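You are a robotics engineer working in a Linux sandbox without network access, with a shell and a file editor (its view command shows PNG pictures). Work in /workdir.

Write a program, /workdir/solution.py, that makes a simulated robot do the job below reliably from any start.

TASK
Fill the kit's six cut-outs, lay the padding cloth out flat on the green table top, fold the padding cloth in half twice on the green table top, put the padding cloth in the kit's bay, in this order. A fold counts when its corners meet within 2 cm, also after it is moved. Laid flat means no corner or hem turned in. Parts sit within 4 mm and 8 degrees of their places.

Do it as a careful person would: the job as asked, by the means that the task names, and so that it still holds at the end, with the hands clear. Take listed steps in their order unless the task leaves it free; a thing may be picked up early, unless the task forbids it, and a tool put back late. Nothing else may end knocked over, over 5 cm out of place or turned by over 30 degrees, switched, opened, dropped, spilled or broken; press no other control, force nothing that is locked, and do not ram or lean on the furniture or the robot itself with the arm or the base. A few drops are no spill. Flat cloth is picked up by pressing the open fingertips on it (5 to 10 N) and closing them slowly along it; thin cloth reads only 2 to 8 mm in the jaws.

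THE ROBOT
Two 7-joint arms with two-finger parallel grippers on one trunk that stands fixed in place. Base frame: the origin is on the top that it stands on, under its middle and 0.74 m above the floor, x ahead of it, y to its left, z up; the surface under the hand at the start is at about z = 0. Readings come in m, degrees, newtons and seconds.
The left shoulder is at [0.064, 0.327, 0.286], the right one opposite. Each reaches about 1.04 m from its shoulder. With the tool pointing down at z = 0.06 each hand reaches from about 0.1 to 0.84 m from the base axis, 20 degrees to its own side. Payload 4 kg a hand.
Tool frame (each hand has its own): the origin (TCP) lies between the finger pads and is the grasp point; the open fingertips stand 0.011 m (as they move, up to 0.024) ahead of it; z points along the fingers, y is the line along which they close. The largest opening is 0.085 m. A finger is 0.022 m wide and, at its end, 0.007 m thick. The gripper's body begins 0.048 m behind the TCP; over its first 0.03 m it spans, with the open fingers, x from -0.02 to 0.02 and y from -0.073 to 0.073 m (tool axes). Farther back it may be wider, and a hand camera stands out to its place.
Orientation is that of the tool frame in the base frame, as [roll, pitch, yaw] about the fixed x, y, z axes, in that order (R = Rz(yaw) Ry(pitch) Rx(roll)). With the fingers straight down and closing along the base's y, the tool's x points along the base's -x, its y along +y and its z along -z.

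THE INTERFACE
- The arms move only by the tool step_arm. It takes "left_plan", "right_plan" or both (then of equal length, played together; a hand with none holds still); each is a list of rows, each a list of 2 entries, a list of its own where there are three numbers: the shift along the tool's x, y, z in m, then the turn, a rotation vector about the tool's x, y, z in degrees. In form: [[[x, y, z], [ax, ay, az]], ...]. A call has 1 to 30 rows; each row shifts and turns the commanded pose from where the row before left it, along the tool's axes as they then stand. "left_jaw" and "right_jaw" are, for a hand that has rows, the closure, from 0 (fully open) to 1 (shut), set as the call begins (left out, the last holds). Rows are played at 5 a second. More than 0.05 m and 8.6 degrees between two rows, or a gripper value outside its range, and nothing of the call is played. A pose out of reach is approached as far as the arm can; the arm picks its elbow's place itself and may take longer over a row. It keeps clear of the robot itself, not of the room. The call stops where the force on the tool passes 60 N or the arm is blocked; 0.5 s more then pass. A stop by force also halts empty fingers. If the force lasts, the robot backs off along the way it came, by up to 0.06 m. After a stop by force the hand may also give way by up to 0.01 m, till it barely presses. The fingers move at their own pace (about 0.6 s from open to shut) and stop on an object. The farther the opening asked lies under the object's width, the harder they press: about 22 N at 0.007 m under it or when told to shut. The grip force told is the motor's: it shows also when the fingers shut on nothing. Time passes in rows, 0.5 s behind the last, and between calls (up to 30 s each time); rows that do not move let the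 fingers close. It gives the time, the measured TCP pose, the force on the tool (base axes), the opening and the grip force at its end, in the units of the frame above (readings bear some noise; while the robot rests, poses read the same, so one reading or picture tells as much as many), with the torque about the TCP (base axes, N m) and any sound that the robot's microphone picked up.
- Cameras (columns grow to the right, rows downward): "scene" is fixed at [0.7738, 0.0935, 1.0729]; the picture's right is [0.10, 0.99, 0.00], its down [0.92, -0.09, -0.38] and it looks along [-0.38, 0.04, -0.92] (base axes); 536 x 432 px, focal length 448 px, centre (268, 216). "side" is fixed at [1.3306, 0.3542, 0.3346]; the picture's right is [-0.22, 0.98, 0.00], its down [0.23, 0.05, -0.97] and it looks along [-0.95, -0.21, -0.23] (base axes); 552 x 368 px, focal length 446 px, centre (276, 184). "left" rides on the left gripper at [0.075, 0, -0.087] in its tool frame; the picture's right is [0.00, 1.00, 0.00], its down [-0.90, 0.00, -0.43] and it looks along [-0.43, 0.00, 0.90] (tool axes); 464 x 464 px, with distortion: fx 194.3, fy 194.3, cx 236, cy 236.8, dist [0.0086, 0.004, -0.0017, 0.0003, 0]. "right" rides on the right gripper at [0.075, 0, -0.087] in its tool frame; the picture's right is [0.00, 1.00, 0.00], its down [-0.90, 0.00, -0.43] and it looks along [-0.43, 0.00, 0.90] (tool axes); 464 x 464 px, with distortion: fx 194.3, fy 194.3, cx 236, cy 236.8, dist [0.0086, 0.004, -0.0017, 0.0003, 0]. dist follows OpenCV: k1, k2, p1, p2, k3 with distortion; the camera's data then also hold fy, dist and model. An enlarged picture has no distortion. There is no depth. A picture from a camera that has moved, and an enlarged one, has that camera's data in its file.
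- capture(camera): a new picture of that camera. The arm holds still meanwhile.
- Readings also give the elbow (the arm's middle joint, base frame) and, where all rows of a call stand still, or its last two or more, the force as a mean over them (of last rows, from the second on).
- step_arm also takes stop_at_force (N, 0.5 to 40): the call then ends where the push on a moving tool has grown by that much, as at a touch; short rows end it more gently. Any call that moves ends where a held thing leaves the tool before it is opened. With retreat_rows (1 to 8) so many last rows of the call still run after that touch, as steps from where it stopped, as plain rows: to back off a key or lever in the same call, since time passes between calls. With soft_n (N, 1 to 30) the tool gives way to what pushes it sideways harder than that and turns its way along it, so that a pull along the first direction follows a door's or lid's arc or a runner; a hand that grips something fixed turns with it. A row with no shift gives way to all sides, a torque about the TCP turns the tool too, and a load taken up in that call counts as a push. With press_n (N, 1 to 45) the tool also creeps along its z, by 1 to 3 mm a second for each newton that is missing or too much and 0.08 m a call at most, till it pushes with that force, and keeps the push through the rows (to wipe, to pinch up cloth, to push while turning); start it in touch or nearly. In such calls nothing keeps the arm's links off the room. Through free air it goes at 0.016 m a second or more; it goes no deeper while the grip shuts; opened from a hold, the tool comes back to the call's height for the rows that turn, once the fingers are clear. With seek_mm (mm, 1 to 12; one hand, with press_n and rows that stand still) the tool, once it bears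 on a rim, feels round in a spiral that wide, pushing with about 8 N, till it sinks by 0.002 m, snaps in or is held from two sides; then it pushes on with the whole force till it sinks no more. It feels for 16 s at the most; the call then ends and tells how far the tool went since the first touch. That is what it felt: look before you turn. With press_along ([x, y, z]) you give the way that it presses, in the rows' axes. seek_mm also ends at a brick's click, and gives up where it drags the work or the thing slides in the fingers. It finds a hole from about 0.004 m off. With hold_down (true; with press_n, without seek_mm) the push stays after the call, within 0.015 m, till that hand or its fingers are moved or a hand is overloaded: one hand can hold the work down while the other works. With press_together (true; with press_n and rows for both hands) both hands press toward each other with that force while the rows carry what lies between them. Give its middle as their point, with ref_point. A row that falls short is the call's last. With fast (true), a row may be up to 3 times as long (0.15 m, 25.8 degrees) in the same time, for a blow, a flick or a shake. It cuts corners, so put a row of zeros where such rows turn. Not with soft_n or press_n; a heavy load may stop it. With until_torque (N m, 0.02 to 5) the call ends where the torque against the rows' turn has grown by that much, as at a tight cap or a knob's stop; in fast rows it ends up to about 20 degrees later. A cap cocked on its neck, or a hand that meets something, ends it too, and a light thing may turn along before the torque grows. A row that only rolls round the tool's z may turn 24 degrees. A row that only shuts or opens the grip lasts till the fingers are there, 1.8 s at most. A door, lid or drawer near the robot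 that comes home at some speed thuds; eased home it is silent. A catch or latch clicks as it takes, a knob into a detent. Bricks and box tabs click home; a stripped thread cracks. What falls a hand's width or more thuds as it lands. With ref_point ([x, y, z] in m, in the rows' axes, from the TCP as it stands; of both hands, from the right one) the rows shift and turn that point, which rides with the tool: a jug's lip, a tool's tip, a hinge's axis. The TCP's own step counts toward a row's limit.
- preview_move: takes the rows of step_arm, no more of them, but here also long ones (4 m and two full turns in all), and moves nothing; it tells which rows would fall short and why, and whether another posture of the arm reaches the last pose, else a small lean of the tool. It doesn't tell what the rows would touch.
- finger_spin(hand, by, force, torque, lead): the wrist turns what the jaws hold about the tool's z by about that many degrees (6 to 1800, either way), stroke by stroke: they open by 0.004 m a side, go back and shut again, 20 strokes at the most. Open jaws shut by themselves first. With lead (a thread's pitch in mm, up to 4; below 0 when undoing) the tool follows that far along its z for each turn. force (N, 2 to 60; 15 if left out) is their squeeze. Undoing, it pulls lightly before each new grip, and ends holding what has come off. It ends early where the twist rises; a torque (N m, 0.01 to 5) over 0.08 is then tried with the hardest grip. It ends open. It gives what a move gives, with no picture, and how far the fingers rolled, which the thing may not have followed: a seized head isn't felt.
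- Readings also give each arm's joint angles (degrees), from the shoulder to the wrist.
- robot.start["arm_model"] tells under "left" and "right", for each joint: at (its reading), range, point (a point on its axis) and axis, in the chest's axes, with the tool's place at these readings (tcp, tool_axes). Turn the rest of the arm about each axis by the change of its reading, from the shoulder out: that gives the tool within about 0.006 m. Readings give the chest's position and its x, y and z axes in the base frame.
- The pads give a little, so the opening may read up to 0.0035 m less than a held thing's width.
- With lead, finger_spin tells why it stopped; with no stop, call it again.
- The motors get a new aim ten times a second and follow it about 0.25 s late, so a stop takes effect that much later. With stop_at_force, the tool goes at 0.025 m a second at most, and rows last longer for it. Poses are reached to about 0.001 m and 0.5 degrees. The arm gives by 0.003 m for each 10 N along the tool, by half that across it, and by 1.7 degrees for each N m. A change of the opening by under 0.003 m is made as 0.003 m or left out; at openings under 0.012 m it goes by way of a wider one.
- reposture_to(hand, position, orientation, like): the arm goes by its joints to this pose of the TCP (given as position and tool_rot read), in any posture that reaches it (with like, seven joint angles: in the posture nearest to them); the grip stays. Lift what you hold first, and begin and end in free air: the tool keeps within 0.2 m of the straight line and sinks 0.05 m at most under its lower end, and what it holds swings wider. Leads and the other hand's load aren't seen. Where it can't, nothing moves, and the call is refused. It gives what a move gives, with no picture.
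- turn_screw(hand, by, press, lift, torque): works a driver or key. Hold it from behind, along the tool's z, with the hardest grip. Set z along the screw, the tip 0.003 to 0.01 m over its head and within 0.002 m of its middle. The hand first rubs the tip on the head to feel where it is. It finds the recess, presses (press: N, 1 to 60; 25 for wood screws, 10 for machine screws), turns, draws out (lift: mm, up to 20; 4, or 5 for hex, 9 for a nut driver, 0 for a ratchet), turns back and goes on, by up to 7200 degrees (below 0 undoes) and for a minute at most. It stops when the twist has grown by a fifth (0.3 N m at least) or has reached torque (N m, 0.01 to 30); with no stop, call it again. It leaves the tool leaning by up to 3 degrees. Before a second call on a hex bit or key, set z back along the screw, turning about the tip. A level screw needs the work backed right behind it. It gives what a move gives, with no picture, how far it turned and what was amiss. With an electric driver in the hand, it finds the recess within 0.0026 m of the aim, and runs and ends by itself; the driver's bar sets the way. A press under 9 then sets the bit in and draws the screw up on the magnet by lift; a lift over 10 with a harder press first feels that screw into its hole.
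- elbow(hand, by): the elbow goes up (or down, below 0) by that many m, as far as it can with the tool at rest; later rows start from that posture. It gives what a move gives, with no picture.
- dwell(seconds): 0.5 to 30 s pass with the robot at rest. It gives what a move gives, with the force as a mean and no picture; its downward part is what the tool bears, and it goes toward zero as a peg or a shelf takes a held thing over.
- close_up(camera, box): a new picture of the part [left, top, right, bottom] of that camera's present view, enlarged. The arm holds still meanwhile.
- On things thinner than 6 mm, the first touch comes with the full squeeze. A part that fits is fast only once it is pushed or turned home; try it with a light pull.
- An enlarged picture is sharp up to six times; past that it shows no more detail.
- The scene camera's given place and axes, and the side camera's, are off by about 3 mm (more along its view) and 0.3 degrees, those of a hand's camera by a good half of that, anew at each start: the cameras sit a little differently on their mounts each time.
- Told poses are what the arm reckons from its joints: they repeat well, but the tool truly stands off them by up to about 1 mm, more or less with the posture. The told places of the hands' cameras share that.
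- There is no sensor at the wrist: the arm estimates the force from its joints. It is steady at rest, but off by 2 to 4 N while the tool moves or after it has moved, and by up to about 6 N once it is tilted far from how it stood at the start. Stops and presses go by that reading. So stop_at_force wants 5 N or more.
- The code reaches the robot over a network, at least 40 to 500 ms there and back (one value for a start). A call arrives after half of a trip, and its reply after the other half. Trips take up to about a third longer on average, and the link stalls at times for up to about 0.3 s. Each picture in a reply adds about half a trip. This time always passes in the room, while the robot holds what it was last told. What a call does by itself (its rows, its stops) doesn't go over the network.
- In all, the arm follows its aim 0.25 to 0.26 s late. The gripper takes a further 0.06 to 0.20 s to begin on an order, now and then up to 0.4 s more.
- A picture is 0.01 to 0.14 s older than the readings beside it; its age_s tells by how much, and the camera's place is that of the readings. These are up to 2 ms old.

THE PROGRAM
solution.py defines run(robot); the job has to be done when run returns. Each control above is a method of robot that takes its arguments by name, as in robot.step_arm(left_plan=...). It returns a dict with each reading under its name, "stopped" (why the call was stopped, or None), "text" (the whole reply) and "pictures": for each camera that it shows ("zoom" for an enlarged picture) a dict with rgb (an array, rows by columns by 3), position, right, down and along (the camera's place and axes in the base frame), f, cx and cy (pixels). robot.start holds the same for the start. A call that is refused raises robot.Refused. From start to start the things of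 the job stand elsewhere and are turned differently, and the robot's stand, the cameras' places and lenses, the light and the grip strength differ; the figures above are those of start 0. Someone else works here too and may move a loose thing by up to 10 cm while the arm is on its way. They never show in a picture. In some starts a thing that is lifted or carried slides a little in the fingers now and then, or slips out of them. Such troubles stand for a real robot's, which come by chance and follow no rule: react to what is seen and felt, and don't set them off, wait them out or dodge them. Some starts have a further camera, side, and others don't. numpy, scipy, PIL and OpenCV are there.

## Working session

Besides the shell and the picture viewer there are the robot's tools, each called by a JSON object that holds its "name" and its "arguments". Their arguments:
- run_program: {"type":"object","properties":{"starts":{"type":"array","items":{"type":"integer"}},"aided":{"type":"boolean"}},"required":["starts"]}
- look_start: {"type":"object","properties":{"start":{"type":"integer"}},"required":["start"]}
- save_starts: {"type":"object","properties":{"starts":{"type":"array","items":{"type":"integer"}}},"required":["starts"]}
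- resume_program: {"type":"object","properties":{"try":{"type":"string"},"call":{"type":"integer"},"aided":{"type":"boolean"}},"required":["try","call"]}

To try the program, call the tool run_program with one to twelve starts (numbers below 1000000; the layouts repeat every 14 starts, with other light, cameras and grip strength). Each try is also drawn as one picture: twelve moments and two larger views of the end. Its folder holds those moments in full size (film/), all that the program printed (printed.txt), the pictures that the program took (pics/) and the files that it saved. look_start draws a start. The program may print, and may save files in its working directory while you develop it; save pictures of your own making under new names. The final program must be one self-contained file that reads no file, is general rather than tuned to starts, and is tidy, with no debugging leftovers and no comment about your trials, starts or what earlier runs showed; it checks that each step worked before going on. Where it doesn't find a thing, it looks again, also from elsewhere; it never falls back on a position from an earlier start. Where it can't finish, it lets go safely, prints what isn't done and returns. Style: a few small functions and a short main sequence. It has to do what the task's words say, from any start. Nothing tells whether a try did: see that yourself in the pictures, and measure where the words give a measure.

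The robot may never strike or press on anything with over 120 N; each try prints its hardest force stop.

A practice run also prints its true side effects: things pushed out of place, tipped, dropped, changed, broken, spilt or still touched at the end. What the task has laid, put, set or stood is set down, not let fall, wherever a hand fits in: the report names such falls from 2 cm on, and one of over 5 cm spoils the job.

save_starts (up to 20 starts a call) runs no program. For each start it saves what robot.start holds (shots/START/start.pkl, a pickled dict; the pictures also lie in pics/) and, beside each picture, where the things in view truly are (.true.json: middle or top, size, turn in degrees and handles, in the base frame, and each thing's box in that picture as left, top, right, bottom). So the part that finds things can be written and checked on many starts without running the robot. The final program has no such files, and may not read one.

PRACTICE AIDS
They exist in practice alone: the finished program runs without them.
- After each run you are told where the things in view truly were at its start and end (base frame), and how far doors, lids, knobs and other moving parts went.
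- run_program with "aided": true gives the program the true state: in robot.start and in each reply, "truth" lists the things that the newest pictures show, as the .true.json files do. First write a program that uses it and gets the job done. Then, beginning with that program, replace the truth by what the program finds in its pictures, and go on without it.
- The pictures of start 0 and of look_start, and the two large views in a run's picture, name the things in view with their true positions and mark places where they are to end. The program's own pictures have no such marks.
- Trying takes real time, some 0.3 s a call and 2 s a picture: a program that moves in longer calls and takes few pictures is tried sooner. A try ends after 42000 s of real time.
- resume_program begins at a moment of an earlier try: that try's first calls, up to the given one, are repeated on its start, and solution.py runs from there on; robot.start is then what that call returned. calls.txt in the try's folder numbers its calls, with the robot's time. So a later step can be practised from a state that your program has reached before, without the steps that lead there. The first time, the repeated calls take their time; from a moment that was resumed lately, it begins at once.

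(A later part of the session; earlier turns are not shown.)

```bash
cd /workdir && cat src/g_spread.py src/h_fold.py dev/dev.py
```

```text
# ---------------------------------------------------------------- laying the cloth out flat

def tip_grip(corner):
    return corner.tip + 0.03 * inward(corner), heading(inward(corner)) + 90


def take_tip(rig, work, outline, attempt):
    """Pinches a point of the cloth that sticks out; gives the hand that has it, or None."""
    options = []
    for corner, hand in itertools.product(corners(outline), SIDE):
        xy = tip_grip(corner)[0]
        cost = abs(corner.angle - 85) / 40 - 25 * length(corner.tip - outline.mean(0))
        cost += 3 * abs(reach(hand, xy) - 0.45) + 30 * max(0.17 - min(length(xy), *(reach(each, xy) for each in SIDE)), 0)
        if 0.24 < reach(hand, xy) < 0.72:
            options.append((cost, hand, corner))
    options.sort(key=lambda option: option[0])
    for _, hand, corner in options[attempt % 3:] + options[:attempt % 3]:
        poses = stance(rig, {hand: tip_grip(corner)})
        rig.park(OTHER[hand])
        dev.log("tip", hand, corner.tip, corner.angle, dev.which(corner.tip))  #dev
        if pinch(rig, poses):
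            return hand
        let_go(rig, [hand])
        return None
    return None


def draw_out(rig, work, hand):
    """Hangs the cloth from one hand and draws it along the table; gives the corner that trails."""
    lane, yaw = np.array([0, SIDE[hand]]), 180 - 90 * SIDE[hand]
    centre = work.xy + (0.03, 0)
    rig.go(hand, Pose(rig.pose(hand).xy, 0.12), step=0.025)
    rig.travel(hand, Pose(centre, 0.36, yaw), Pose(centre - 0.2 * lane, 0.46, yaw), step=0.035, settle=5)
    dev.cl("hang"); dev.peek(rig, "side")  #dev
    rig.go(hand, *[Pose(centre + along * lane, z) for along, z in ((-0.06, 0.33), (0.16, 0.1), (0.23, 0.05))], step=0.025)
    dev.cl("drawn")  #dev
    if not holding(rig, [hand]):
        return None
    outline = view_cloth(rig, OTHER[hand], centre - 0.05 * lane, 0.2, SIDE[hand] * 45)
    found = [] if outline is None else corners(outline)
    return max(found, key=lambda corner: length(corner.tip - rig.pose(hand).xy), default=None)


def unfurl(rig, work, outline, attempt):
    """Lays the cloth down hanging from a corner and a far hem, which leaves a whole hem free."""
    hand = take_tip(rig, work, outline, attempt)
    for last in (False, False, True):
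        corner = hand and draw_out(rig, work, hand)
        if not corner:
            return
        other, held = OTHER[hand], rig.pose(hand).xy
        dev.log("trailing", corner.tip, corner.angle, length(corner.tip - held), dev.which(corner.tip))  #dev
        if length(corner.tip - held) > 0.35 or last:
            break
        if not pinch(rig, stance(rig, {other: tip_grip(corner)})):
            return
        let_go(rig, [hand])
        rig.park(hand)
        hand = other
    hem = min(corner.behind, corner.ahead, key=lambda way: way[0])
    xy = corner.tip + 0.07 * hem + 0.022 * unit(heading(held - corner.tip - 0.07 * hem))
    if pinch(rig, stance(rig, {other: (xy, heading(held - xy) + 90)})):
        line = rig.pose("left").xy - rig.pose("right").xy
        lay(rig, SIDE, wrap(90 - heading(line)), Place(np.array([work.xy[0] - 0.08, 0]), 180), 0.23)
        dev.cl("laid")  #dev


def free_hem(outline, facing):
    """The two corners of the edge that is most like a whole hem, and how unlike one it is."""
    options = []
    for first, second in itertools.permutations(corners(outline), 2):
        chord = second.tip - first.tip
        between = np.roll(outline, -first.index, 0)[:(second.index - first.index) % len(outline)]
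        if 0.22 < length(chord) < 0.325 and len(between) * SPACING < 0.38:
            bends = [abs(wrap(heading(way) - heading(chord))) for way in (first.ahead, -second.behind)]
            cost = (abs(first.angle - 90) + abs(second.angle - 90) + sum(bends) / 2) / 40
            cost += abs(length(chord) - 0.296) / 0.03 + abs(cross(between - first.tip, chord)).max() / 0.012
            cost += (1 - unit(heading(chord) - 90) @ unit(facing)) / 2
            options.append((cost, first, second))
    return min(options, key=lambda option: option[0], default=(np.inf, None, None))


def shake_out(rig, work, first, second):
    """Takes the cloth up by the two corners of a hem and lays it down open."""
    grips = [(corner.tip + 0.017 * (corner.ahead + corner.behind), heading(along))
             for corner, along in ((first, first.ahead), (second, second.behind))]
    facing = heading(second.tip - first.tip) - 90
    options = []
    for way, (right, left) in ((work.yaw, grips), (work.yaw + 180, grips[::-1])):
        turn = wrap(way - facing)
        cost = reach("left", left[0]) + reach("right", right[0]) + abs(turn) / 500
        options.append((cost, way, turn, {"left": left, "right": right}))
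    _, way, turn, grips = min(options, key=lambda option: option[0])
    dev.log("hem", first.tip, second.tip, first.angle, second.angle, dev.which(first.tip), dev.which(second.tip), "way", way, "turn", turn)  #dev
    end = Place(work.xy + (CLOTH / 2 - 0.017) * unit(way), way)
    if pinch(rig, stance(rig, grips, turn, work.xy)) and lay(rig, SIDE, turn, end, CLOTH - 0.017, 0.255):
        dev.cl("laid")  #dev
        rig.grip(SIDE, 0, rows=4, press_n=4)
        wider = {hand: [Pose(rig.pose(hand).xy + 0.026 * SIDE[hand] * unit(work.yaw + 90), rig.pose(hand).z)] for hand in SIDE}
        rig.move(wider, step=0.01, gap=0.052, press_n=4)
        rig.rise(SIDE, HOVER_Z, step=0.02)


def smooth_corner(rig, tip, centre):
    """Holds the cloth down with one hand while the other brushes a curled corner outward."""
    out = unit(heading(tip - centre))
    start, anchor = tip - 0.06 * out, 2 * centre - tip + 0.08 * out
    hand = min(SIDE, key=lambda each: reach(each, start) + reach(OTHER[each], anchor))
    poses = stance(rig, {hand: (start, heading(out)), OTHER[hand]: (anchor, heading(out))})
    poses[hand] = poses[hand]._replace(z=TOUCH_Z + 0.003)
    if come_down(rig, poses, 0):
        rig.grip([OTHER[hand]], 0, rows=4, press_n=4, hold_down=True)
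        rig.go(hand, Pose(tip + 0.015 * out, poses[hand].z), step=0.008)
    dev.cl("smoothed")  #dev
    rig.rise([hand], HOVER_Z, step=0.02)
    rig.rise(SIDE, HOVER_Z, step=0.02)


def stretch(rig, ends, by):
    """Draws two opposite corners apart under pressing fingertips."""
    right, left = min((ends, ends[::-1]), key=lambda pair: reach("right", pair[0]) + reach("left", pair[1]))
    out = unit(heading(left - right))
    poses = stance(rig, {"left": (left - 0.035 * out, heading(out)), "right": (right + 0.035 * out, heading(out))})
    if come_down(rig, poses, 0):
        rig.grip(SIDE, 0, rows=4, press_n=3)
        rig.move({hand: [Pose(pose.xy + SIDE[hand] * by / 2 * out, rig.pose(hand).z)] for hand, pose in poses.items()},
                 step=0.004, press_n=3)
    dev.cl("stretched")  #dev
    rig.rise(SIDE, HOVER_Z, step=0.02)


def spread(rig, work):
    """Opens the cloth out flat and square on the table; gives its corners."""
    touches = 0
    for attempt in range(12):
        outline = survey(rig, work.xy)
        square = frame(outline)
        missing = [length(outline - point).min() for point in square]
        diagonals = length(square[:2] - square[2:])
        dev.cl("SURVEY %d area %.2f" % (attempt, area(outline) / CLOTH ** 2))  #dev
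        dev.log("frame", np.round(sides(square) * 1000), np.round(diagonals * 1000), "missing", np.round(np.array(missing) * 1000), "fill", area(outline) / area(square))  #dev
        if area(outline) > 0.85 * CLOTH ** 2 and max(missing) < 0.04 and np.ptp(sides(square)) < 0.03 and touches < 5:
            touches += 1
            if max(missing) > 0.012:
                smooth_corner(rig, square[np.argmax(missing)], square.mean(0))
            elif np.ptp(diagonals) > 0.012:
                stretch(rig, square[diagonals.argmin()::2], 0.8 * np.ptp(diagonals) + 0.004)
            else:
                return square
            continue
        touches = 0
        cost, first, second = free_hem(outline, 0)
        dev.log("hem cost", cost)  #dev
        if cost < 4 and area(outline) > 0.4 * CLOTH ** 2:
            shake_out(rig, work, first, second)
        else:
            unfurl(rig, work, outline, attempt)
        let_go(rig, SIDE)
    raise Failed("the cloth could not be laid out flat")


# ---------------------------------------------------------------- folding and packing

FOLD_PINCH = 0.046


def facing_first(points, way):
    """The four corners rolled round so that the first two are those of the side that faces a way."""
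    leading = max(range(4), key=lambda i: unit(heading(points[(i + 1) % 4] - points[i]) - 90) @ unit(way))
    return np.roll(points, -leading, 0)


def fold(rig, hands, points, way):
    """Lifts the cloth by its middle line, so that the halves hang together, and lays it down again."""
    a, b, c, d = facing_first(points, way)
    centre, line = points.mean(0), heading(b + c - a - d)
    apart = 0.09 * (len(hands) - 1) * unit(line)
    poses = stance(rig, {hand: (centre + SIDE[hand] * apart, line + 90) for hand in hands})
    end = Place(centre + 0.09 * unit(line - 90), line - 90)
    dev.log("fold at", centre, line, dev.foldcheck(centre, line))  #dev
    done = pinch(rig, poses, FOLD_PINCH) and lay(rig, hands, 0, end, length(a + b - c - d) / 4 - 0.015)
    let_go(rig, hands)
    return done


def pack(rig, tray, points, way):
    """Takes the folded cloth up by its last fold, which wraps all layers, and lays it in the bay."""
    a, b, c, d = facing_first(points, way)
    facing, depth = heading(b - a) - 90, length(a + b - c - d) / 2 - 0.013
    xy = (a + b) / 2 - 0.013 * unit(facing)
    bay = tray.xy + turned(BAY.mean(0), tray.yaw)
    end = Place(bay + (depth / 2 + 0.002) * unit(tray.yaw), tray.yaw)
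    pose = Pose(xy, TOUCH_Z, fitting_yaw("left", xy, facing + 90))
    turn = fitting_yaw("left", bay, tray.yaw + 90) - pose.yaw
    done = pinch(rig, {"left": pose}, FOLD_PINCH) and lay(rig, ["left"], turn, end, depth, clear=0.04)
    let_go(rig, ["left"])
    return done
import numpy as np, pickle, time, cv2
truth=None; T0=time.time(); arms=None; N=[0]; last=None
np.set_printoptions(precision=4,suppress=True,linewidth=200)
def fmt(a):
    if isinstance(a,(float,np.floating)): return '%.4g'%a
    if isinstance(a,(tuple,list)): return '['+' '.join(map(fmt,a))+']'
    if isinstance(a,dict): return '{'+' '.join(f'{k}:{fmt(v)}' for k,v in a.items())+'}'
    return str(a)
def log(*a):
    with open('log.txt','a') as f: print('%5.0f'%(arms.reading['time'] if arms else 0),*map(fmt,a),file=f)
def called(a,control,reply):
    global truth,arms,last
    arms=a; N[0]+=1
    if 'truth' in reply: truth=reply['truth']
    if control in('close_up','capture'): last=list(reply['pictures'].values())[0]
    if reply['stopped'] and 'as was asked' not in reply['stopped']: log('   stopped:',reply['stopped'][:130])
def things(name): return [t for t in truth or [] if t['name']==name]
def keep(tag,**k):
    r={x:v for x,v in arms.reading.items() if x not in('pictures','text','truth')}
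    with open('data.pkl','ab') as f: pickle.dump(dict(tag=tag,pic=last,truth=truth,reading=r,**k),f)
def load(d):
    L=[]
    with open(d+'/data.pkl','rb') as f:
        while True:
            try: L.append(pickle.load(f))
            except EOFError: return L
def save(name,rgb): cv2.imwrite(name,np.clip(rgb,0,255).astype(np.uint8)[...,::-1] if rgb.ndim==3 else np.clip(rgb,0,255).astype(np.uint8))
def short(a,paths):
    for h,p in paths.items():
        q=a.pose(h); e=np.linalg.norm(np.hstack(q)[:3]-np.hstack(p[-1][:2]))
        if e>0.0135: log('   short',h,e,np.hstack(p[-1][:2]),p[-1].yaw,'at',np.hstack(q),a.reading[h+'_joint angles'])
PARTS=('lashing coil','small cam buckle','edge guard')
def nearest(xy):
    L=[t for t in truth or [] if t['name'] in PARTS]
    if not L: return None
    t=min(L,key=lambda t:np.linalg.norm(np.array(t['centre'][:2])-xy)); return t['centre'],t['yaw'],t['tilt']
def inhand(rig,h):
    p=rig.pose(h); t=nearest(p.xy)
    if t is None: return None
    d=np.array(t[0][:2])-p.xy; y=np.radians(p.yaw); return np.round(1000*np.array([d@[np.cos(y),np.sin(y)],d@[-np.sin(y),np.cos(y)],p.z-t[0][2]]),1),t[2]
def cloth():
    t=things('padding cloth'); return np.array(t[0]['own_corners']) if t else None
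YAW=[45]
def cl(tag=''):
    t=things('padding cloth')
    if not t: log('  #',tag,'not in view'); return None
    t=t[0]; C=np.array(t['own_corners']); y=np.radians(YAW[0]); U=np.c_[C[:,:2]@[np.cos(y),np.sin(y)],C[:,:2]@[-np.sin(y),np.cos(y)],C[:,2]]
    d=lambda i,j:int(round(1000*np.linalg.norm(C[i]-C[j])))
    log('  #',tag,' '.join('(%d %d %d)'%tuple(np.round(p*1000)) for p in U),'open',t['lies_open'],'top',t['top_z'],'sides',[d(i,(i+1)%4) for i in range(4)],'diag',[d(0,2),d(1,3)]); return C
def snap(rig,cam='scene',rad=0.24,c=None):
    p=rig.call('capture',camera=cam)['pictures'][cam] if cam not in CAM else CAM[cam]; CAM[cam]=p
    if c is None:
        t=things('padding cloth'); c=t[0]['centre'] if t else [0.33,0.04,0]
    d=np.array(c)-p['position']; z=d@p['along']; u=p['cx']+p['f']*(d@p['right'])/z; v=p['cy']+p['f']*(d@p['down'])/z; k=p['f']*rad/z; H,W=p['rgb'].shape[:2]
    rig.call('close_up',camera=cam,box=[float(np.clip(x,0,n)) for x,n in((u-k,W),(v-k,H),(u+k,W),(v+k,H))])
CAM={}
def uv(u,v): y=np.radians(YAW[0]); return u*np.array([np.cos(y),np.sin(y)])+v*np.array([-np.sin(y),np.cos(y)])
LASTC=[None]
def which(xy):
    C=cloth()
    if C is None: return None
    d=np.linalg.norm(C[:,:2]-xy,axis=1); return 'c%d@%dmm'%(d.argmin(),d.min()*1000)
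def peek(rig,cam):
    if cam not in rig.robot.start['pictures'] and cam not in CAM and not RESUMED[0]: return
    try: snap(rig,cam,0.27)
    except Exception as e: return
    keep('peek')
RESUMED=[False]
def foldcheck(centre,line):
    C=cloth()
    if C is None: return None
    y=np.radians(line); d=C[:,:2]-centre; n=d@[np.sin(y),-np.cos(y)]; e=d@[np.cos(y),np.sin(y)]
    return 'n',np.round(n*1000),'e',np.round(e*1000)
def result(tag):
    C=cloth()
    if C is None: return log('RESULT',tag,'not seen')
    D=np.linalg.norm(C[:,None]-C,axis=2)*1000
    if tag=='fold1': log('RESULT',tag,sorted(np.round(D[np.triu_indices(4,1)]))[:2])
    else: log('RESULT',tag,'max',round(D.max()))
def variant():
    import os
    p='/workdir/dev/counter'; n=int(open(p).read()); open(p,'w').write(str(n+1)); return n
```

```bash
cd /workdir && cat src/c_kit.py src/d_fill.py; cat dev/vw.py dev/sm.sh dev/last.sh dev/x9.py dev/x8.py
```

```text
# ---------------------------------------------------------------- the kit and its parts

def circle(radius):
    return radius * unit(np.arange(0, 360, 10)).T


def box(x0, x1, y0, y1):
    return np.array([[x0, y0], [x1, y0], [x1, y1], [x0, y1]])


def angle_shape(size, thickness):
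    low, high, inner = -size / 2, size / 2, thickness - size / 2
    return np.array([[low, low], [high, low], [high, inner], [inner, inner], [inner, high], [low, high]])


def plate_edges():
    """The outer sides and the ends of a buckle's two side plates."""
    sides = [((0.017 * s, y), (s, 0)) for s in (1, -1) for y in np.linspace(-0.02, 0.02, 13)]
    ends = [((x * s, 0.024 * e), (0, e))
            for s in (1, -1) for e in (1, -1) for x in (0.0149, 0.0153, 0.0157)]
    return tuple(np.array(column, float) for column in zip(*sides + ends))


Place = namedtuple("Place", "xy yaw")
Kind = namedtuple("Kind", "name colour drawing edges top foot width grip_z grasps hole slot")
COIL = Kind(
    name="coil", colour="orange", drawing=[(circle(0.027), 1), (circle(0.004), 0)],
    edges=edge_samples(circle(0.004)), top=0.025, foot=0.025, width=0.055, grip_z=0.029,
    grasps=[Place((0, 0), 90), Place((0, 0), 270)], hole=circle(0.0287), slot=-0.0664)
BUCKLE = Kind(
    name="buckle", colour="grey",
    drawing=[(box(-0.017, 0.017, -0.023, 0.023), 0.7), (box(-0.013, 0.013, -0.011, 0.017), -0.5),
             (box(-0.013, 0.013, -0.017, -0.011), -1.5)],
    edges=plate_edges(), top=0.016, foot=0.004, width=0.034, grip_z=0.031,
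    grasps=[Place((0, 0), 90), Place((0, 0), 270)], hole=box(-0.018, 0.018, -0.025, 0.025), slot=0.0065)
GUARD = Kind(
    name="guard", colour="red", drawing=[(angle_shape(0.04, 0.005), 1)],
    edges=edge_samples(angle_shape(0.04, 0.005)), top=0.035, foot=0.0, width=0.005, grip_z=0.0375,
    grasps=[Place((-0.0175, 0.005), 90), Place((-0.0175, 0.005), 270),
            Place((0.005, -0.0175), 0), Place((0.005, -0.0175), 180)],
    hole=angle_shape(0.042, 0.007), slot=0.0752)
KINDS = (COIL, BUCKLE, GUARD)
ROWS = (-0.1405, -0.0718)
TRAY, BAY = box(-0.115, 0.115, -0.185, 0.185), box(-0.108, 0.108, -0.027, 0.179)
FOAM_TOP, HOLE_FLOOR, BAY_FLOOR, CARRY_Z = 0.024, 0.016, 0.004, 0.096
VIEWS = (Pose((0.52, 0.14), 0.33, 180), Pose((0.42, 0.02), 0.3, 90), Pose((0.53, 0.42), 0.35, 215),
         Pose((0.5, 0.2), 0.3, 270), Pose((0.38, -0.12), 0.3, 150), Pose((0.68, 0.3), 0.3, 150))


def views(rig):
    """Yields pictures of the table from one viewpoint after another."""
    for view in VIEWS:
        pose = rig.pose("left")
        outside = shoulder("left") - max(reach("left", pose.xy), 0.4) * unit(easy_yaw("left", pose.xy))
        rig.go("left", Pose(pose.xy, max(pose.z, 0.13)), Pose(outside, max(pose.z, 0.16)), view, gap=0.0)
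        if rig.balance("left"):
            yield rig.picture("left")


def find_tray(rig):
    """The tray's place, from its grey foam with the cut-outs and the blue bay beside that."""
    drawing = [(TRAY, 1), (BAY, -1)] + [(kind.hole + (kind.slot, row), 0) for kind in KINDS for row in ROWS]
    for picture in views(rig):
        plan = Plan(picture, (0.45, 0.3), 0.6, 0.003, FOAM_TOP)
        score, xy, yaw = next(plan.matches(1.0 * plan.mask("grey") - plan.mask("blue"), drawing, range(0, 360, 3)))
        dev.log("tray", score, xy, yaw)  #dev
        if score > 0.62:
            return Place(xy, yaw)
    raise Failed("the kit's tray was not found")


def in_tray(tray, xy):
    return bool(np.all(abs(turned(xy - tray.xy, -tray.yaw)) < TRAY.max(0)))


def ground(tray, xy):
    """The height of what a loose part would stand on at a place."""
    if not in_tray(tray, xy):
        return 0.0
    return FOAM_TOP if turned(xy - tray.xy, -tray.yaw)[1] < -0.028 else BAY_FLOOR


def slot_place(tray, kind, row):
    return Place(tray.xy + turned((kind.slot, row), tray.yaw), tray.yaw)


def part_matches(plan, kind, step):
    feature = np.clip(plan.light, -1.5, 0.7) if kind is BUCKLE else plan.mask(kind.colour)
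    return plan.matches(feature, kind.drawing, [0] if kind is COIL else range(0, 360, step))


def spot_parts(picture, kind, tray):
    """Yields the score and rough place of whatever looks like a loose part of a kind."""
    plan = Plan(picture, (0.4, 0.15), 0.5, 0.002, kind.top * 0.8)
    table = plan.mask("green") | plan.mask("yellow")
    foreign = np.any([plan.mask(each) for each in ("orange", "red", "yellow") if each != kind.colour], 0)
    for score, xy, _ in itertools.islice(part_matches(plan, kind, 15), 25):
        distance = length(plan.xy - xy)
        core, ring = distance < 0.02, abs(distance - 0.048) < 0.012
        if score < 0.35 or table[core].mean() > 0.8 or kind is BUCKLE and foreign[core].mean() > 0.12:
            continue
        if xy[0] < 0.04 or length(xy) < 0.1:
            continue
        if in_tray(tray, xy):
            yield score - (0.5 if ground(tray, xy) == FOAM_TOP or kind is BUCKLE else 0), xy
        elif table[ring].mean() > 0.5:
            yield score, xy


def loose_parts(rig, kind, tray, stray):
    """Yields places to try for a loose part, each with its picture; doubtful ones come last."""
    doubtful = []
    for picture in views(rig):
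        if stray is not None:
            yield stray, picture
            stray = None
        for score, xy in spot_parts(picture, kind, tray):
            if score > 0.55:
                yield xy, picture
            else:
                doubtful.append((score, xy, picture))
    for _, xy, picture in sorted(doubtful, key=lambda spot: -spot[0])[:10]:
        yield xy, picture


def free_spot(picture, near):
    """A bare place on the table that both hands get to."""
    plan = Plan(picture, (0.4, 0.1), 0.4, 0.004)
    bare = cv2.morphologyEx(plan.mask("green").astype(np.uint8), cv2.MORPH_CLOSE, plan.disc(0.004))
    room = cv2.distanceTransform(bare, cv2.DIST_L2, 5) * plan.cell
    room *= (abs(reach("left", plan.xy) - 0.48) < 0.13) & (abs(reach("right", plan.xy) - 0.5) < 0.17)
    if room.max() < 0.045:
        raise Failed("there is no bare place on the table to set a part down")
    merit = np.minimum(room, 0.07) - 0.03 * length(plan.xy - near)
    return plan.xy.reshape(-1, 2)[merit.argmax()]


def measure_part(picture, kind, guess, radius, base):
    """The exact place of an upright part near a guess, or None."""
    score, xy, yaw = next(part_matches(Plan(picture, guess, radius, 0.001, base + kind.top), kind, 4))
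    xy, yaw, share = fit_edges(picture, kind.edges, xy, yaw, base + kind.top, base + kind.foot, 0.35)
    measure_part.dbg = score, share  #dev
    if kind is BUCKLE:  # the black gap beside the cam tells its two ends apart
        across = np.linspace((-0.009, -0.0145), (0.009, -0.0145), 9)
        ends = picture.colours(raised(xy + turned([across, -across], yaw), base + kind.top))
        yaw += 180 * (ends[0].mean() > ends[1].mean())
    return Place(xy, yaw) if score > 0.4 and share > 0.55 and score + share > 1.15 else None


def measure_hole(picture, kind, guess, radius):
    """An empty cut-out's exact place, or None."""
    plan = Plan(picture, guess.xy, radius, 0.001, FOAM_TOP)
    score, xy, yaw = next(plan.matches(plan.light, [(kind.hole, -1)], guess.yaw + np.arange(-6, 7, 2)))
    xy, yaw, share = fit_edges(picture, edge_samples(kind.hole), xy, yaw, FOAM_TOP, FOAM_TOP, 0.1)
    measure_hole.dbg = score, share  #dev
    return Place(xy, guess.yaw if kind is COIL else yaw) if score > 0.6 and share > 0.5 else None


# ---------------------------------------------------------------- filling the cut-outs

CARRY_STEP = 0.018


def opening(kind):
    return kind.width + 0.02


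def choose_grasp(rig, hand, picture, kind, part, base, slot):
    """The grasp with most room for fingers and wrist: TCP pose, grasp, whether cloth is in its way."""
    plan = Plan(picture, part.xy, 0.06, 0.001, base + 0.012)
    own = plan.grown(plan.within(part.xy + turned(kind.drawing[0][0], part.yaw)), 0.008)
    clutter, cloth = plan.seen & ~own & ~plan.mask("green"), plan.mask("yellow")
    cloth = cv2.morphologyEx(cloth.astype(np.uint8), cv2.MORPH_OPEN, plan.disc(0.002)) > 0
    span = opening(kind) / 2 + 0.009
    options = []
    for yaw, grasp in itertools.product(range(0, 180, 15) if kind is COIL else [part.yaw], kind.grasps):
        xy = part.xy + turned(grasp.xy, yaw)
        pose = Pose(xy, base + kind.grip_z, fitting_yaw(hand, xy, yaw + grasp.yaw))
        swept = plan.within(xy + turned(box(-0.014, 0.014, -span, span), pose.yaw))
        cost = clutter[swept].sum() / 20 + cloth[swept].sum() / 2 + strain(hand, xy, pose.yaw)
        cost += abs(pose.yaw - rig.pose(hand).yaw) / 150
        cost += strain(hand, slot.xy, fitting_yaw(hand, slot.xy, slot.yaw + grasp.yaw)) if hand == "left" else 0
        options.append((cost, pose, grasp, cloth[swept].sum() > 20))
    options.sort(key=lambda option: option[0])
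    near_body = min(reach(each, part.xy) for each in SIDE) < 0.24 or length(part.xy) < 0.22
    for _, pose, grasp, covered in options[:8]:
        if not near_body or rig.can({hand: [pose._replace(z=CARRY_Z), pose]}):
            return pose, grasp, covered
    raise Failed(f"a {kind.name} lies where the hand cannot get at it")


def study(rig, hand, kind, xy, base, slot):
    """Looks at a part until the hand has measured it from the yaw at which it will take it."""
    yaw, radius = fitting_yaw(hand, xy, rig.pose(hand).yaw), 0.08
    yaw = np.clip(yaw, easy_yaw(hand, xy) - 60, easy_yaw(hand, xy) + 60)
    for _ in range(5):
        picture = rig.look(hand, raised(xy, base + kind.top), yaw, radius)
        part = measure_part(picture, kind, xy, radius, base)
        dev.log("  study", hand, kind.name, xy, yaw, part, measure_part.dbg); dev.keep("part", name=kind.name, c=xy)  #dev
        if part is None:
            return None
        pose, grasp, covered = choose_grasp(rig, hand, picture, kind, part, base, slot)
        if radius < 0.08 and length(part.xy - xy) < 0.005 and (abs(pose.yaw - yaw) < 16 or hand == "right"):
            break
        xy, yaw, radius = part.xy, pose.yaw if hand == "left" else yaw, 0.058
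    return part, pose, grasp, covered


def take(rig, hand, kind, part, pose, base):
    """Takes a part up; gives how far along the fingers' width it sits off the TCP, or None."""
    rig.go(hand, pose._replace(z=rig.pose(hand).z), pose._replace(z=base + kind.top + 0.038), gap=opening(kind))
    again = measure_part(rig.picture(hand, raised(part.xy, base + kind.top), 0.06), kind, part.xy, 0.06, base)
    dev.log("  again", None if again is None else (again.xy - part.xy) * 1000, measure_part.dbg); dev.keep("again", name=kind.name, c=part.xy)  #dev
    if again and length(again.xy - part.xy) > 0.008:
        return None
    if rig.go(hand, pose, step=0.005, stop_at_force=8):
        along = (pose.xy - rig.pose(hand).xy) @ unit(pose.yaw)
        rig.grip([hand], 0)
        dev.log("  grip", rig.gap(hand), along * 1000, dev.inhand(rig, hand))  #dev
        if abs(rig.gap(hand) - kind.width) < 0.0035 and rig.rise([hand], CARRY_Z + base):
            return along
    rig.grip([hand], opening(kind))
    rig.rise([hand], CARRY_Z + base)
    return None


def holds(rig, hand, kind):
    return abs(rig.gap(hand) - kind.width) < 0.0035


def set_down(rig, hand, kind, xy):
    """Stands the held part on a bare place of the table."""
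    yaw = np.clip(rig.pose(hand).yaw, easy_yaw(hand, xy) - 120, easy_yaw(hand, xy) + 120)
    rig.travel(hand, Pose(xy, rig.pose(hand).z, yaw), Pose(xy, kind.grip_z + 0.02), step=CARRY_STEP)
    if holds(rig, hand, kind):
        rig.go(hand, Pose(xy, kind.grip_z - 0.002), step=0.004, stop_at_force=6)
    rig.grip([hand], opening(kind))
    rig.rise([hand], CARRY_Z)


def calibrate(rig, tray):
    """Sees one cut-out from two opposite yaws: half the difference is the left camera's own error."""
    slot = slot_place(tray, COIL, ROWS[0])
    yaws = easy_yaw("left", slot.xy) + np.array([-90, 90])
    holes = [measure_hole(rig.look("left", raised(slot.xy, FOAM_TOP), yaw, 0.058), COIL, slot, 0.058)
             for yaw in yaws]
    if all(holes):
        rig.bias["left"] += turned(holes[0].xy - holes[1].xy, -yaws[0]) / 2
    dev.log("bias", rig.bias["left"] * 1000)  #dev


def fetch(rig, tray, kind, slot, stray):
    """Tries to get a loose part into the left hand; gives the grasp, its offset and a bare place."""
    for xy, picture in loose_parts(rig, kind, tray, stray):
        spare, base = free_spot(picture, xy), ground(tray, xy)
        hand = "left" if reach("left", xy) > 0.275 else "right"
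        if hand == "right":
            rig.park("left", np.clip(easy_yaw("left", xy) - 125, 20, 55))
            rig.go("right", Pose(spare, 0.3, 200), gap=0.0)
            rig.balance("right")
        found = study(rig, hand, kind, xy, base, slot)
        if found and xy is not stray and min(length(found[0].xy - slot_place(tray, kind, row).xy) for row in ROWS) < 0.01:
            found = None
        if found:
            part, pose, grasp, covered = found
            if covered: dev.log("COVERED")  #dev
            along = take(rig, hand, kind, part, pose, base)
            if along is not None and hand == "left" and base < FOAM_TOP:
                return grasp, along, spare
            if along is not None:
                set_down(rig, hand, kind, spare)
        if hand == "right":
            rig.park(hand)
        if found:
            return None
    raise Failed(f"no loose {kind.name} was found")


def find_hole(rig, kind, grasp, slots):
    """The first empty one of some cut-outs, seen from the yaw at which the part will go in."""
    for slot in slots:
        yaw = fitting_yaw("left", slot.xy, slot.yaw + grasp.yaw)
        picture = rig.look("left", raised(slot.xy, FOAM_TOP), yaw, 0.058, step=CARRY_STEP)
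        hole = measure_hole(picture, kind, slot, 0.058)
        dev.log("  hole", None if hole is None else ((hole.xy - slot.xy) * 1000, hole.yaw), measure_hole.dbg); dev.keep("hole", name=kind.name, c=slot.xy)  #dev
        if hole:
            return hole
    return None


def insert(rig, kind, grasp, along, hole):
    """Touches the held part down at and round a cut-out until it sinks below the rim, and lets go."""
    yaw = fitting_yaw("left", hole.xy, hole.yaw + grasp.yaw)
    seat = Pose(hole.xy + turned(grasp.xy, hole.yaw) - along * unit(yaw), HOLE_FLOOR + kind.grip_z, yaw)
    clear = seat.z + 0.018
    rig.go("left", seat._replace(z=CARRY_Z), seat._replace(z=clear), step=CARRY_STEP)
    rings = [*0.0013 * unit(np.arange(0, 360, 60)).T, *0.0025 * unit(np.arange(20, 380, 45)).T]
    rim, sunk = seat.z + FOAM_TOP - HOLE_FLOOR, False
    for offset in [(0, 0), (0, 0.004), (0, 0), *rings, (0, 0)]:
        if sunk or not holds(rig, "left", kind):
            break
        spot = seat._replace(xy=seat.xy + turned(offset, yaw))
        rig.go("left", rig.pose("left")._replace(z=clear), spot._replace(z=clear))
        dev.log("  above", turned(rig.pose("left").xy - seat.xy, -yaw) * 1000, rig.pose("left").yaw - yaw, dev.inhand(rig, "left"))  #dev
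        rig.go("left", spot._replace(z=seat.z - 0.003), step=0.0013, stop_at_force=6)
        sunk, rim = rig.pose("left").z < rim - 0.0055, max(rim, rig.pose("left").z)
        dev.log("  TAP", np.array(offset) * 1000, (rig.pose("left").z - seat.z) * 1000)  #dev
    if sunk:
        rig.grip(["left"], kind.width + 0.012)
    rig.rise(["left"], CARRY_Z + 0.01)
    return sunk


def fill(rig, tray, kind, rows):
    """Puts a loose part into the first empty cut-out for its kind; gives the tray's place."""
    stray = None
    for _ in range(8):
        slots = [slot_place(tray, kind, row) for row in rows]
        held, stray = fetch(rig, tray, kind, slots[0], stray), None
        if not held:
            continue
        grasp, along, spare = held
        hole = find_hole(rig, kind, grasp, slots)
        sunk = hole and holds(rig, "left", kind) and insert(rig, kind, grasp, along, hole)
        if not sunk and holds(rig, "left", kind):
            set_down(rig, "left", kind, spare)
        elif hole:
            picture = rig.look("left", raised(hole.xy, HOLE_FLOOR + kind.top), rig.pose("left").yaw, 0.055)
            part = measure_part(picture, kind, hole.xy, 0.055, HOLE_FLOOR)
            dev.log("  seated", None if part is None else (turned(part.xy - hole.xy, -hole.yaw) * 1000, wrap(part.yaw - hole.yaw)), measure_part.dbg, dev.nearest(hole.xy)); dev.keep("seated", name=kind.name, c=hole.xy)  #dev
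            if part and sunk and length(part.xy - hole.xy) < 0.0038:
                return tray
            stray = part and part.xy
        tray = find_tray(rig)
    raise Failed(f"a {kind.name} could not be seated")
# vw.py COLS SIZE [tags] run...   montage of kept cloth views
import sys; sys.path.insert(0,'/workdir/dev')
from S import *
import glob,os
def tile(r,size,name):
    if r['tag']=='peek':
        im=np.asarray(r['pic']['rgb']); h,w=im.shape[:2]; k=size/max(h,w); o=np.zeros((size,size,3),np.uint8); im=cv2.resize(im,(int(w*k),int(h*k)),interpolation=cv2.INTER_AREA); o[:im.shape[0],:im.shape[1]]=im
    else:
        p=Picture(r['pic']); c=r['c']; half=r['half']
        if r.get('outline') is not None and os.environ.get('FIT','1')=='1':
            c=middle(r['outline']); half=length(r['outline']-c).max()+0.025
        g=np.dstack(np.meshgrid(np.arange(size),np.arange(size)))*(2*half/size)-half
        xy=c+np.dstack([g[...,1],g[...,0]])   # x down, y right
        o=np.exp(np.nan_to_num(p.colours(raised(xy,r.get('z',0.002)),0.4))); o=np.clip(o*215/np.percentile(o[...,0],97),0,255).astype(np.uint8).copy()
        px=lambda q:tuple(np.round((np.array(q[:2])-c+half)[::-1]*size/2/half).astype(int).tolist())
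        if r.get('outline') is not None and os.environ.get('OUT','1')=='1':
            for q in r['outline'][::4]: cv2.circle(o,px(q),0,(0,0,255),-1)
            for k in corners(r['outline']): cv2.circle(o,px(k.tip),2,(0,255,255),-1)
        for t in r['truth'] or []:
            if t['name']=='padding cloth':
                for i,q in enumerate(t['own_corners']): cv2.circle(o,px(q),1,(255,0,0),-1); cv2.putText(o,str(i),px(q),0,0.4,(255,0,0),1)
    cv2.putText(o,'%s t%d'%(name,r['reading']['time']),(2,11),0,0.4,(255,255,255),1); return o
cols,size,tags=int(sys.argv[1]),int(sys.argv[2]),sys.argv[3].split(',')
T=[]
for a in sys.argv[4:]:
    a,_,sl=a.partition('@')
    for d in sorted(glob.glob('/workdir/runs/'+a),key=lambda d:(d.split('_start')[0],int(d.split('start')[-1]))):
        L=[r for r in dev.load(d) if r['tag'] in tags]
        if sl: L=eval('L[%s]'%sl); L=L if isinstance(L,list) else [L]
        T+=[tile(r,size,d.split('start')[-1]) for r in L]
        if os.environ.get('ROW'): T+=[T[0]*0]*(-len(T)%cols)
T+=[T[0]*0]*(-len(T)%cols)
dev.save('/workdir/dev/m1.png',np.vstack([np.hstack(T[i:i+cols]) for i in range(0,len(T),cols)]))
#!/bin/bash
# sm.sh RUN [pattern] : compact summary of the cloth stage
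for d in $(ls -d /workdir/runs/$1_* | sort -t t -k3 -n); do echo "== $(basename $d) $(tail -1 $d/calls.txt) $(tail -1 $d/printed.txt | cut -c1-150)"; grep -E "${2:-FAILED|CLOTH|SURVEY|RESULT|short|stopped|FLAT|real}" $d/log.txt | sed -E 's/(\([-0-9]+ [-0-9]+ [-0-9]+\) ){4}//' | cut -c1-${3:-130}; done
#!/bin/bash
d=$(ls -d /workdir/runs/* | tail -1); echo $d; cat $d/log.txt | cut -c1-220; tail -1 $d/calls.txt; date

def close(rig,h,pose,w,F,steps,rise=True,rows=2):
    come_down(rig,{h:pose._replace(z=0.0035+tip_ahead(w)+0.0015)},w); rig.grip([h],w,rows=5,press_n=F); G=[]
    for g in steps:
        rig.grip([h],g,rows=rows,press_n=F); G.append((round(rig.gap(h)*1000,1),round(rig.force(h)[2])))
    if rise:
        rig.go(h,rig.pose(h)._replace(z=rig.pose(h).z+0.0022)); rig.grip([h],0,rows=1)
    G.append((round(rig.gap(h)*1000,1),rig.reading[h+'_grasp_force']))
    rig.grip([h],0,rows=4); G.append((round(rig.gap(h)*1000,1),rig.reading[h+'_grasp_force'],rig.pose(h).z))
    return G
def slow(w,d=0.006): return list(np.arange(w-d,0.0045,-d))
V=[('w46 two',0.046,9,[0.005],True),('w46 slow',0.046,9,slow(0.046)+[0.005],True),('w70 slow',0.07,9,slow(0.07)+[0.005],True),
   ('w46 direct',0.046,9,[0],False),('w46 F5 slow',0.046,5,slow(0.046)+[0],False),('w70 direct',0.07,7,[0.05,0],False)]
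def run(robot):
    n=dev.variant(); rig=Rig(robot); dev.RESUMED[0]=True; rig.park('right'); rig.park('left')
    F=frame(survey(rig,np.array([0.35,0.08]),0.24)); dev.cl('start'); c=F.mean(0); e=unit(132); nn=unit(42)
    for k,(a,b) in enumerate([(0,-0.045),(0.085,0.035),(-0.085,0.035),(0.085,-0.045),(-0.085,-0.045),(0,0.035)]):
        name,w,Fo,steps,rise=V[(k+n*2+n//3)%6]; xy=c+a*e+b*nn; pose=Pose(xy,0,fitting_yaw('left',xy,42))
        G=close(rig,'left',pose,w,Fo,steps,rise); dev.log(name,(a,b),G)
        rig.go('left',Pose(xy,0.05),step=0.01); dev.log('   lifted gap',rig.gap('left'),rig.reading['left_grasp_force'])
        rig.picture('left',raised(xy,0.02),0.05); dev.keep('peek'); rig.go('left',Pose(xy,0.027),step=0.01)
        rig.grip(['left'],0,rows=3,press_n=4); rig.grip(['left'],w,rows=4,press_n=4); rig.rise(['left'],0.07); dev.cl('released')

def nrm(v): return v/length(v)
def best_hand(xy): return min(SIDE,key=lambda h:abs(reach(h,xy)-0.45))
def side(rig,xy,r=0.06):
    dev.snap(rig,'side',r,[*xy,0.01]); dev.keep('peek')
def skim(rig,tip,out,z=0.029):
    h=best_hand(tip); P=stance(rig,{h:(tip-0.07*out,heading(out))}); P={h:P[h]._replace(z=z)}
    come_down(rig,P,0); rig.go(h,Pose(tip+0.025*out,z),step=0.008); dev.cl('skimmed '+h); rig.rise([h],0.08); dev.cl('risen'); return h
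def dab(rig,h,xy,F=5):
    rig.go(h,Pose(xy,0.05)); rig.go(h,Pose(xy,0.028),step=0.01); rig.grip([h],0,rows=4,press_n=F); dev.log('z',rig.pose(h).z); rig.rise([h],0.08,step=0.02); dev.cl('dabbed')
def run(robot):
    rig=Rig(robot); dev.RESUMED[0]=True; rig.park('right'); rig.park('left'); dev.snap(rig,'side')
    o=survey(rig,np.array([0.34,0.055])); F=frame(o); C=dev.cl('start'); dev.log(F,length(F-np.roll(F,1,0)),length(F[:2]-F[2:]))
    for i in (1,3,0):
        q=F[length(F-C[i,:2]).argmin()]; out=nrm(q-F.mean(0)); side(rig,q)
        h=skim(rig,q,out); side(rig,q); dab(rig,h,q-0.018*out); side(rig,q); rig.park(h)
    o=survey(rig,np.array([0.34,0.055])); F=frame(o); C=dev.cl('ironed'); dev.log(F,length(F-np.roll(F,1,0)),length(F[:2]-F[2:]))
    d=length(F[:2]-F[2:]); k=d.argmin(); a,b=sorted([F[k],F[k+2]],key=lambda p:-p[1]); out=nrm(a-b); amount=(d.max()-d.min())/2
    P=stance(rig,{'left':(a-0.03*out,heading(out)),'right':(b+0.03*out,heading(out))})
    come_down(rig,P,0); rig.grip(P,0,rows=4,press_n=3); dev.cl('pressed')
    for k in range(4):
        rig.move({h:[Pose(P[h].xy+SIDE[h]*out*amount*(k+1)/4,rig.pose(h).z)] for h in P},step=0.004,press_n=3); dev.cl('slid %.0f'%(2000*amount*(k+1)/4))
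    rig.rise(P,0.1,step=0.02); dev.cl('risen')
    o=survey(rig,np.array([0.34,0.055])); F=frame(o); C=dev.cl('squared'); dev.log(F,length(F-np.roll(F,1,0)),length(F[:2]-F[2:]))
```

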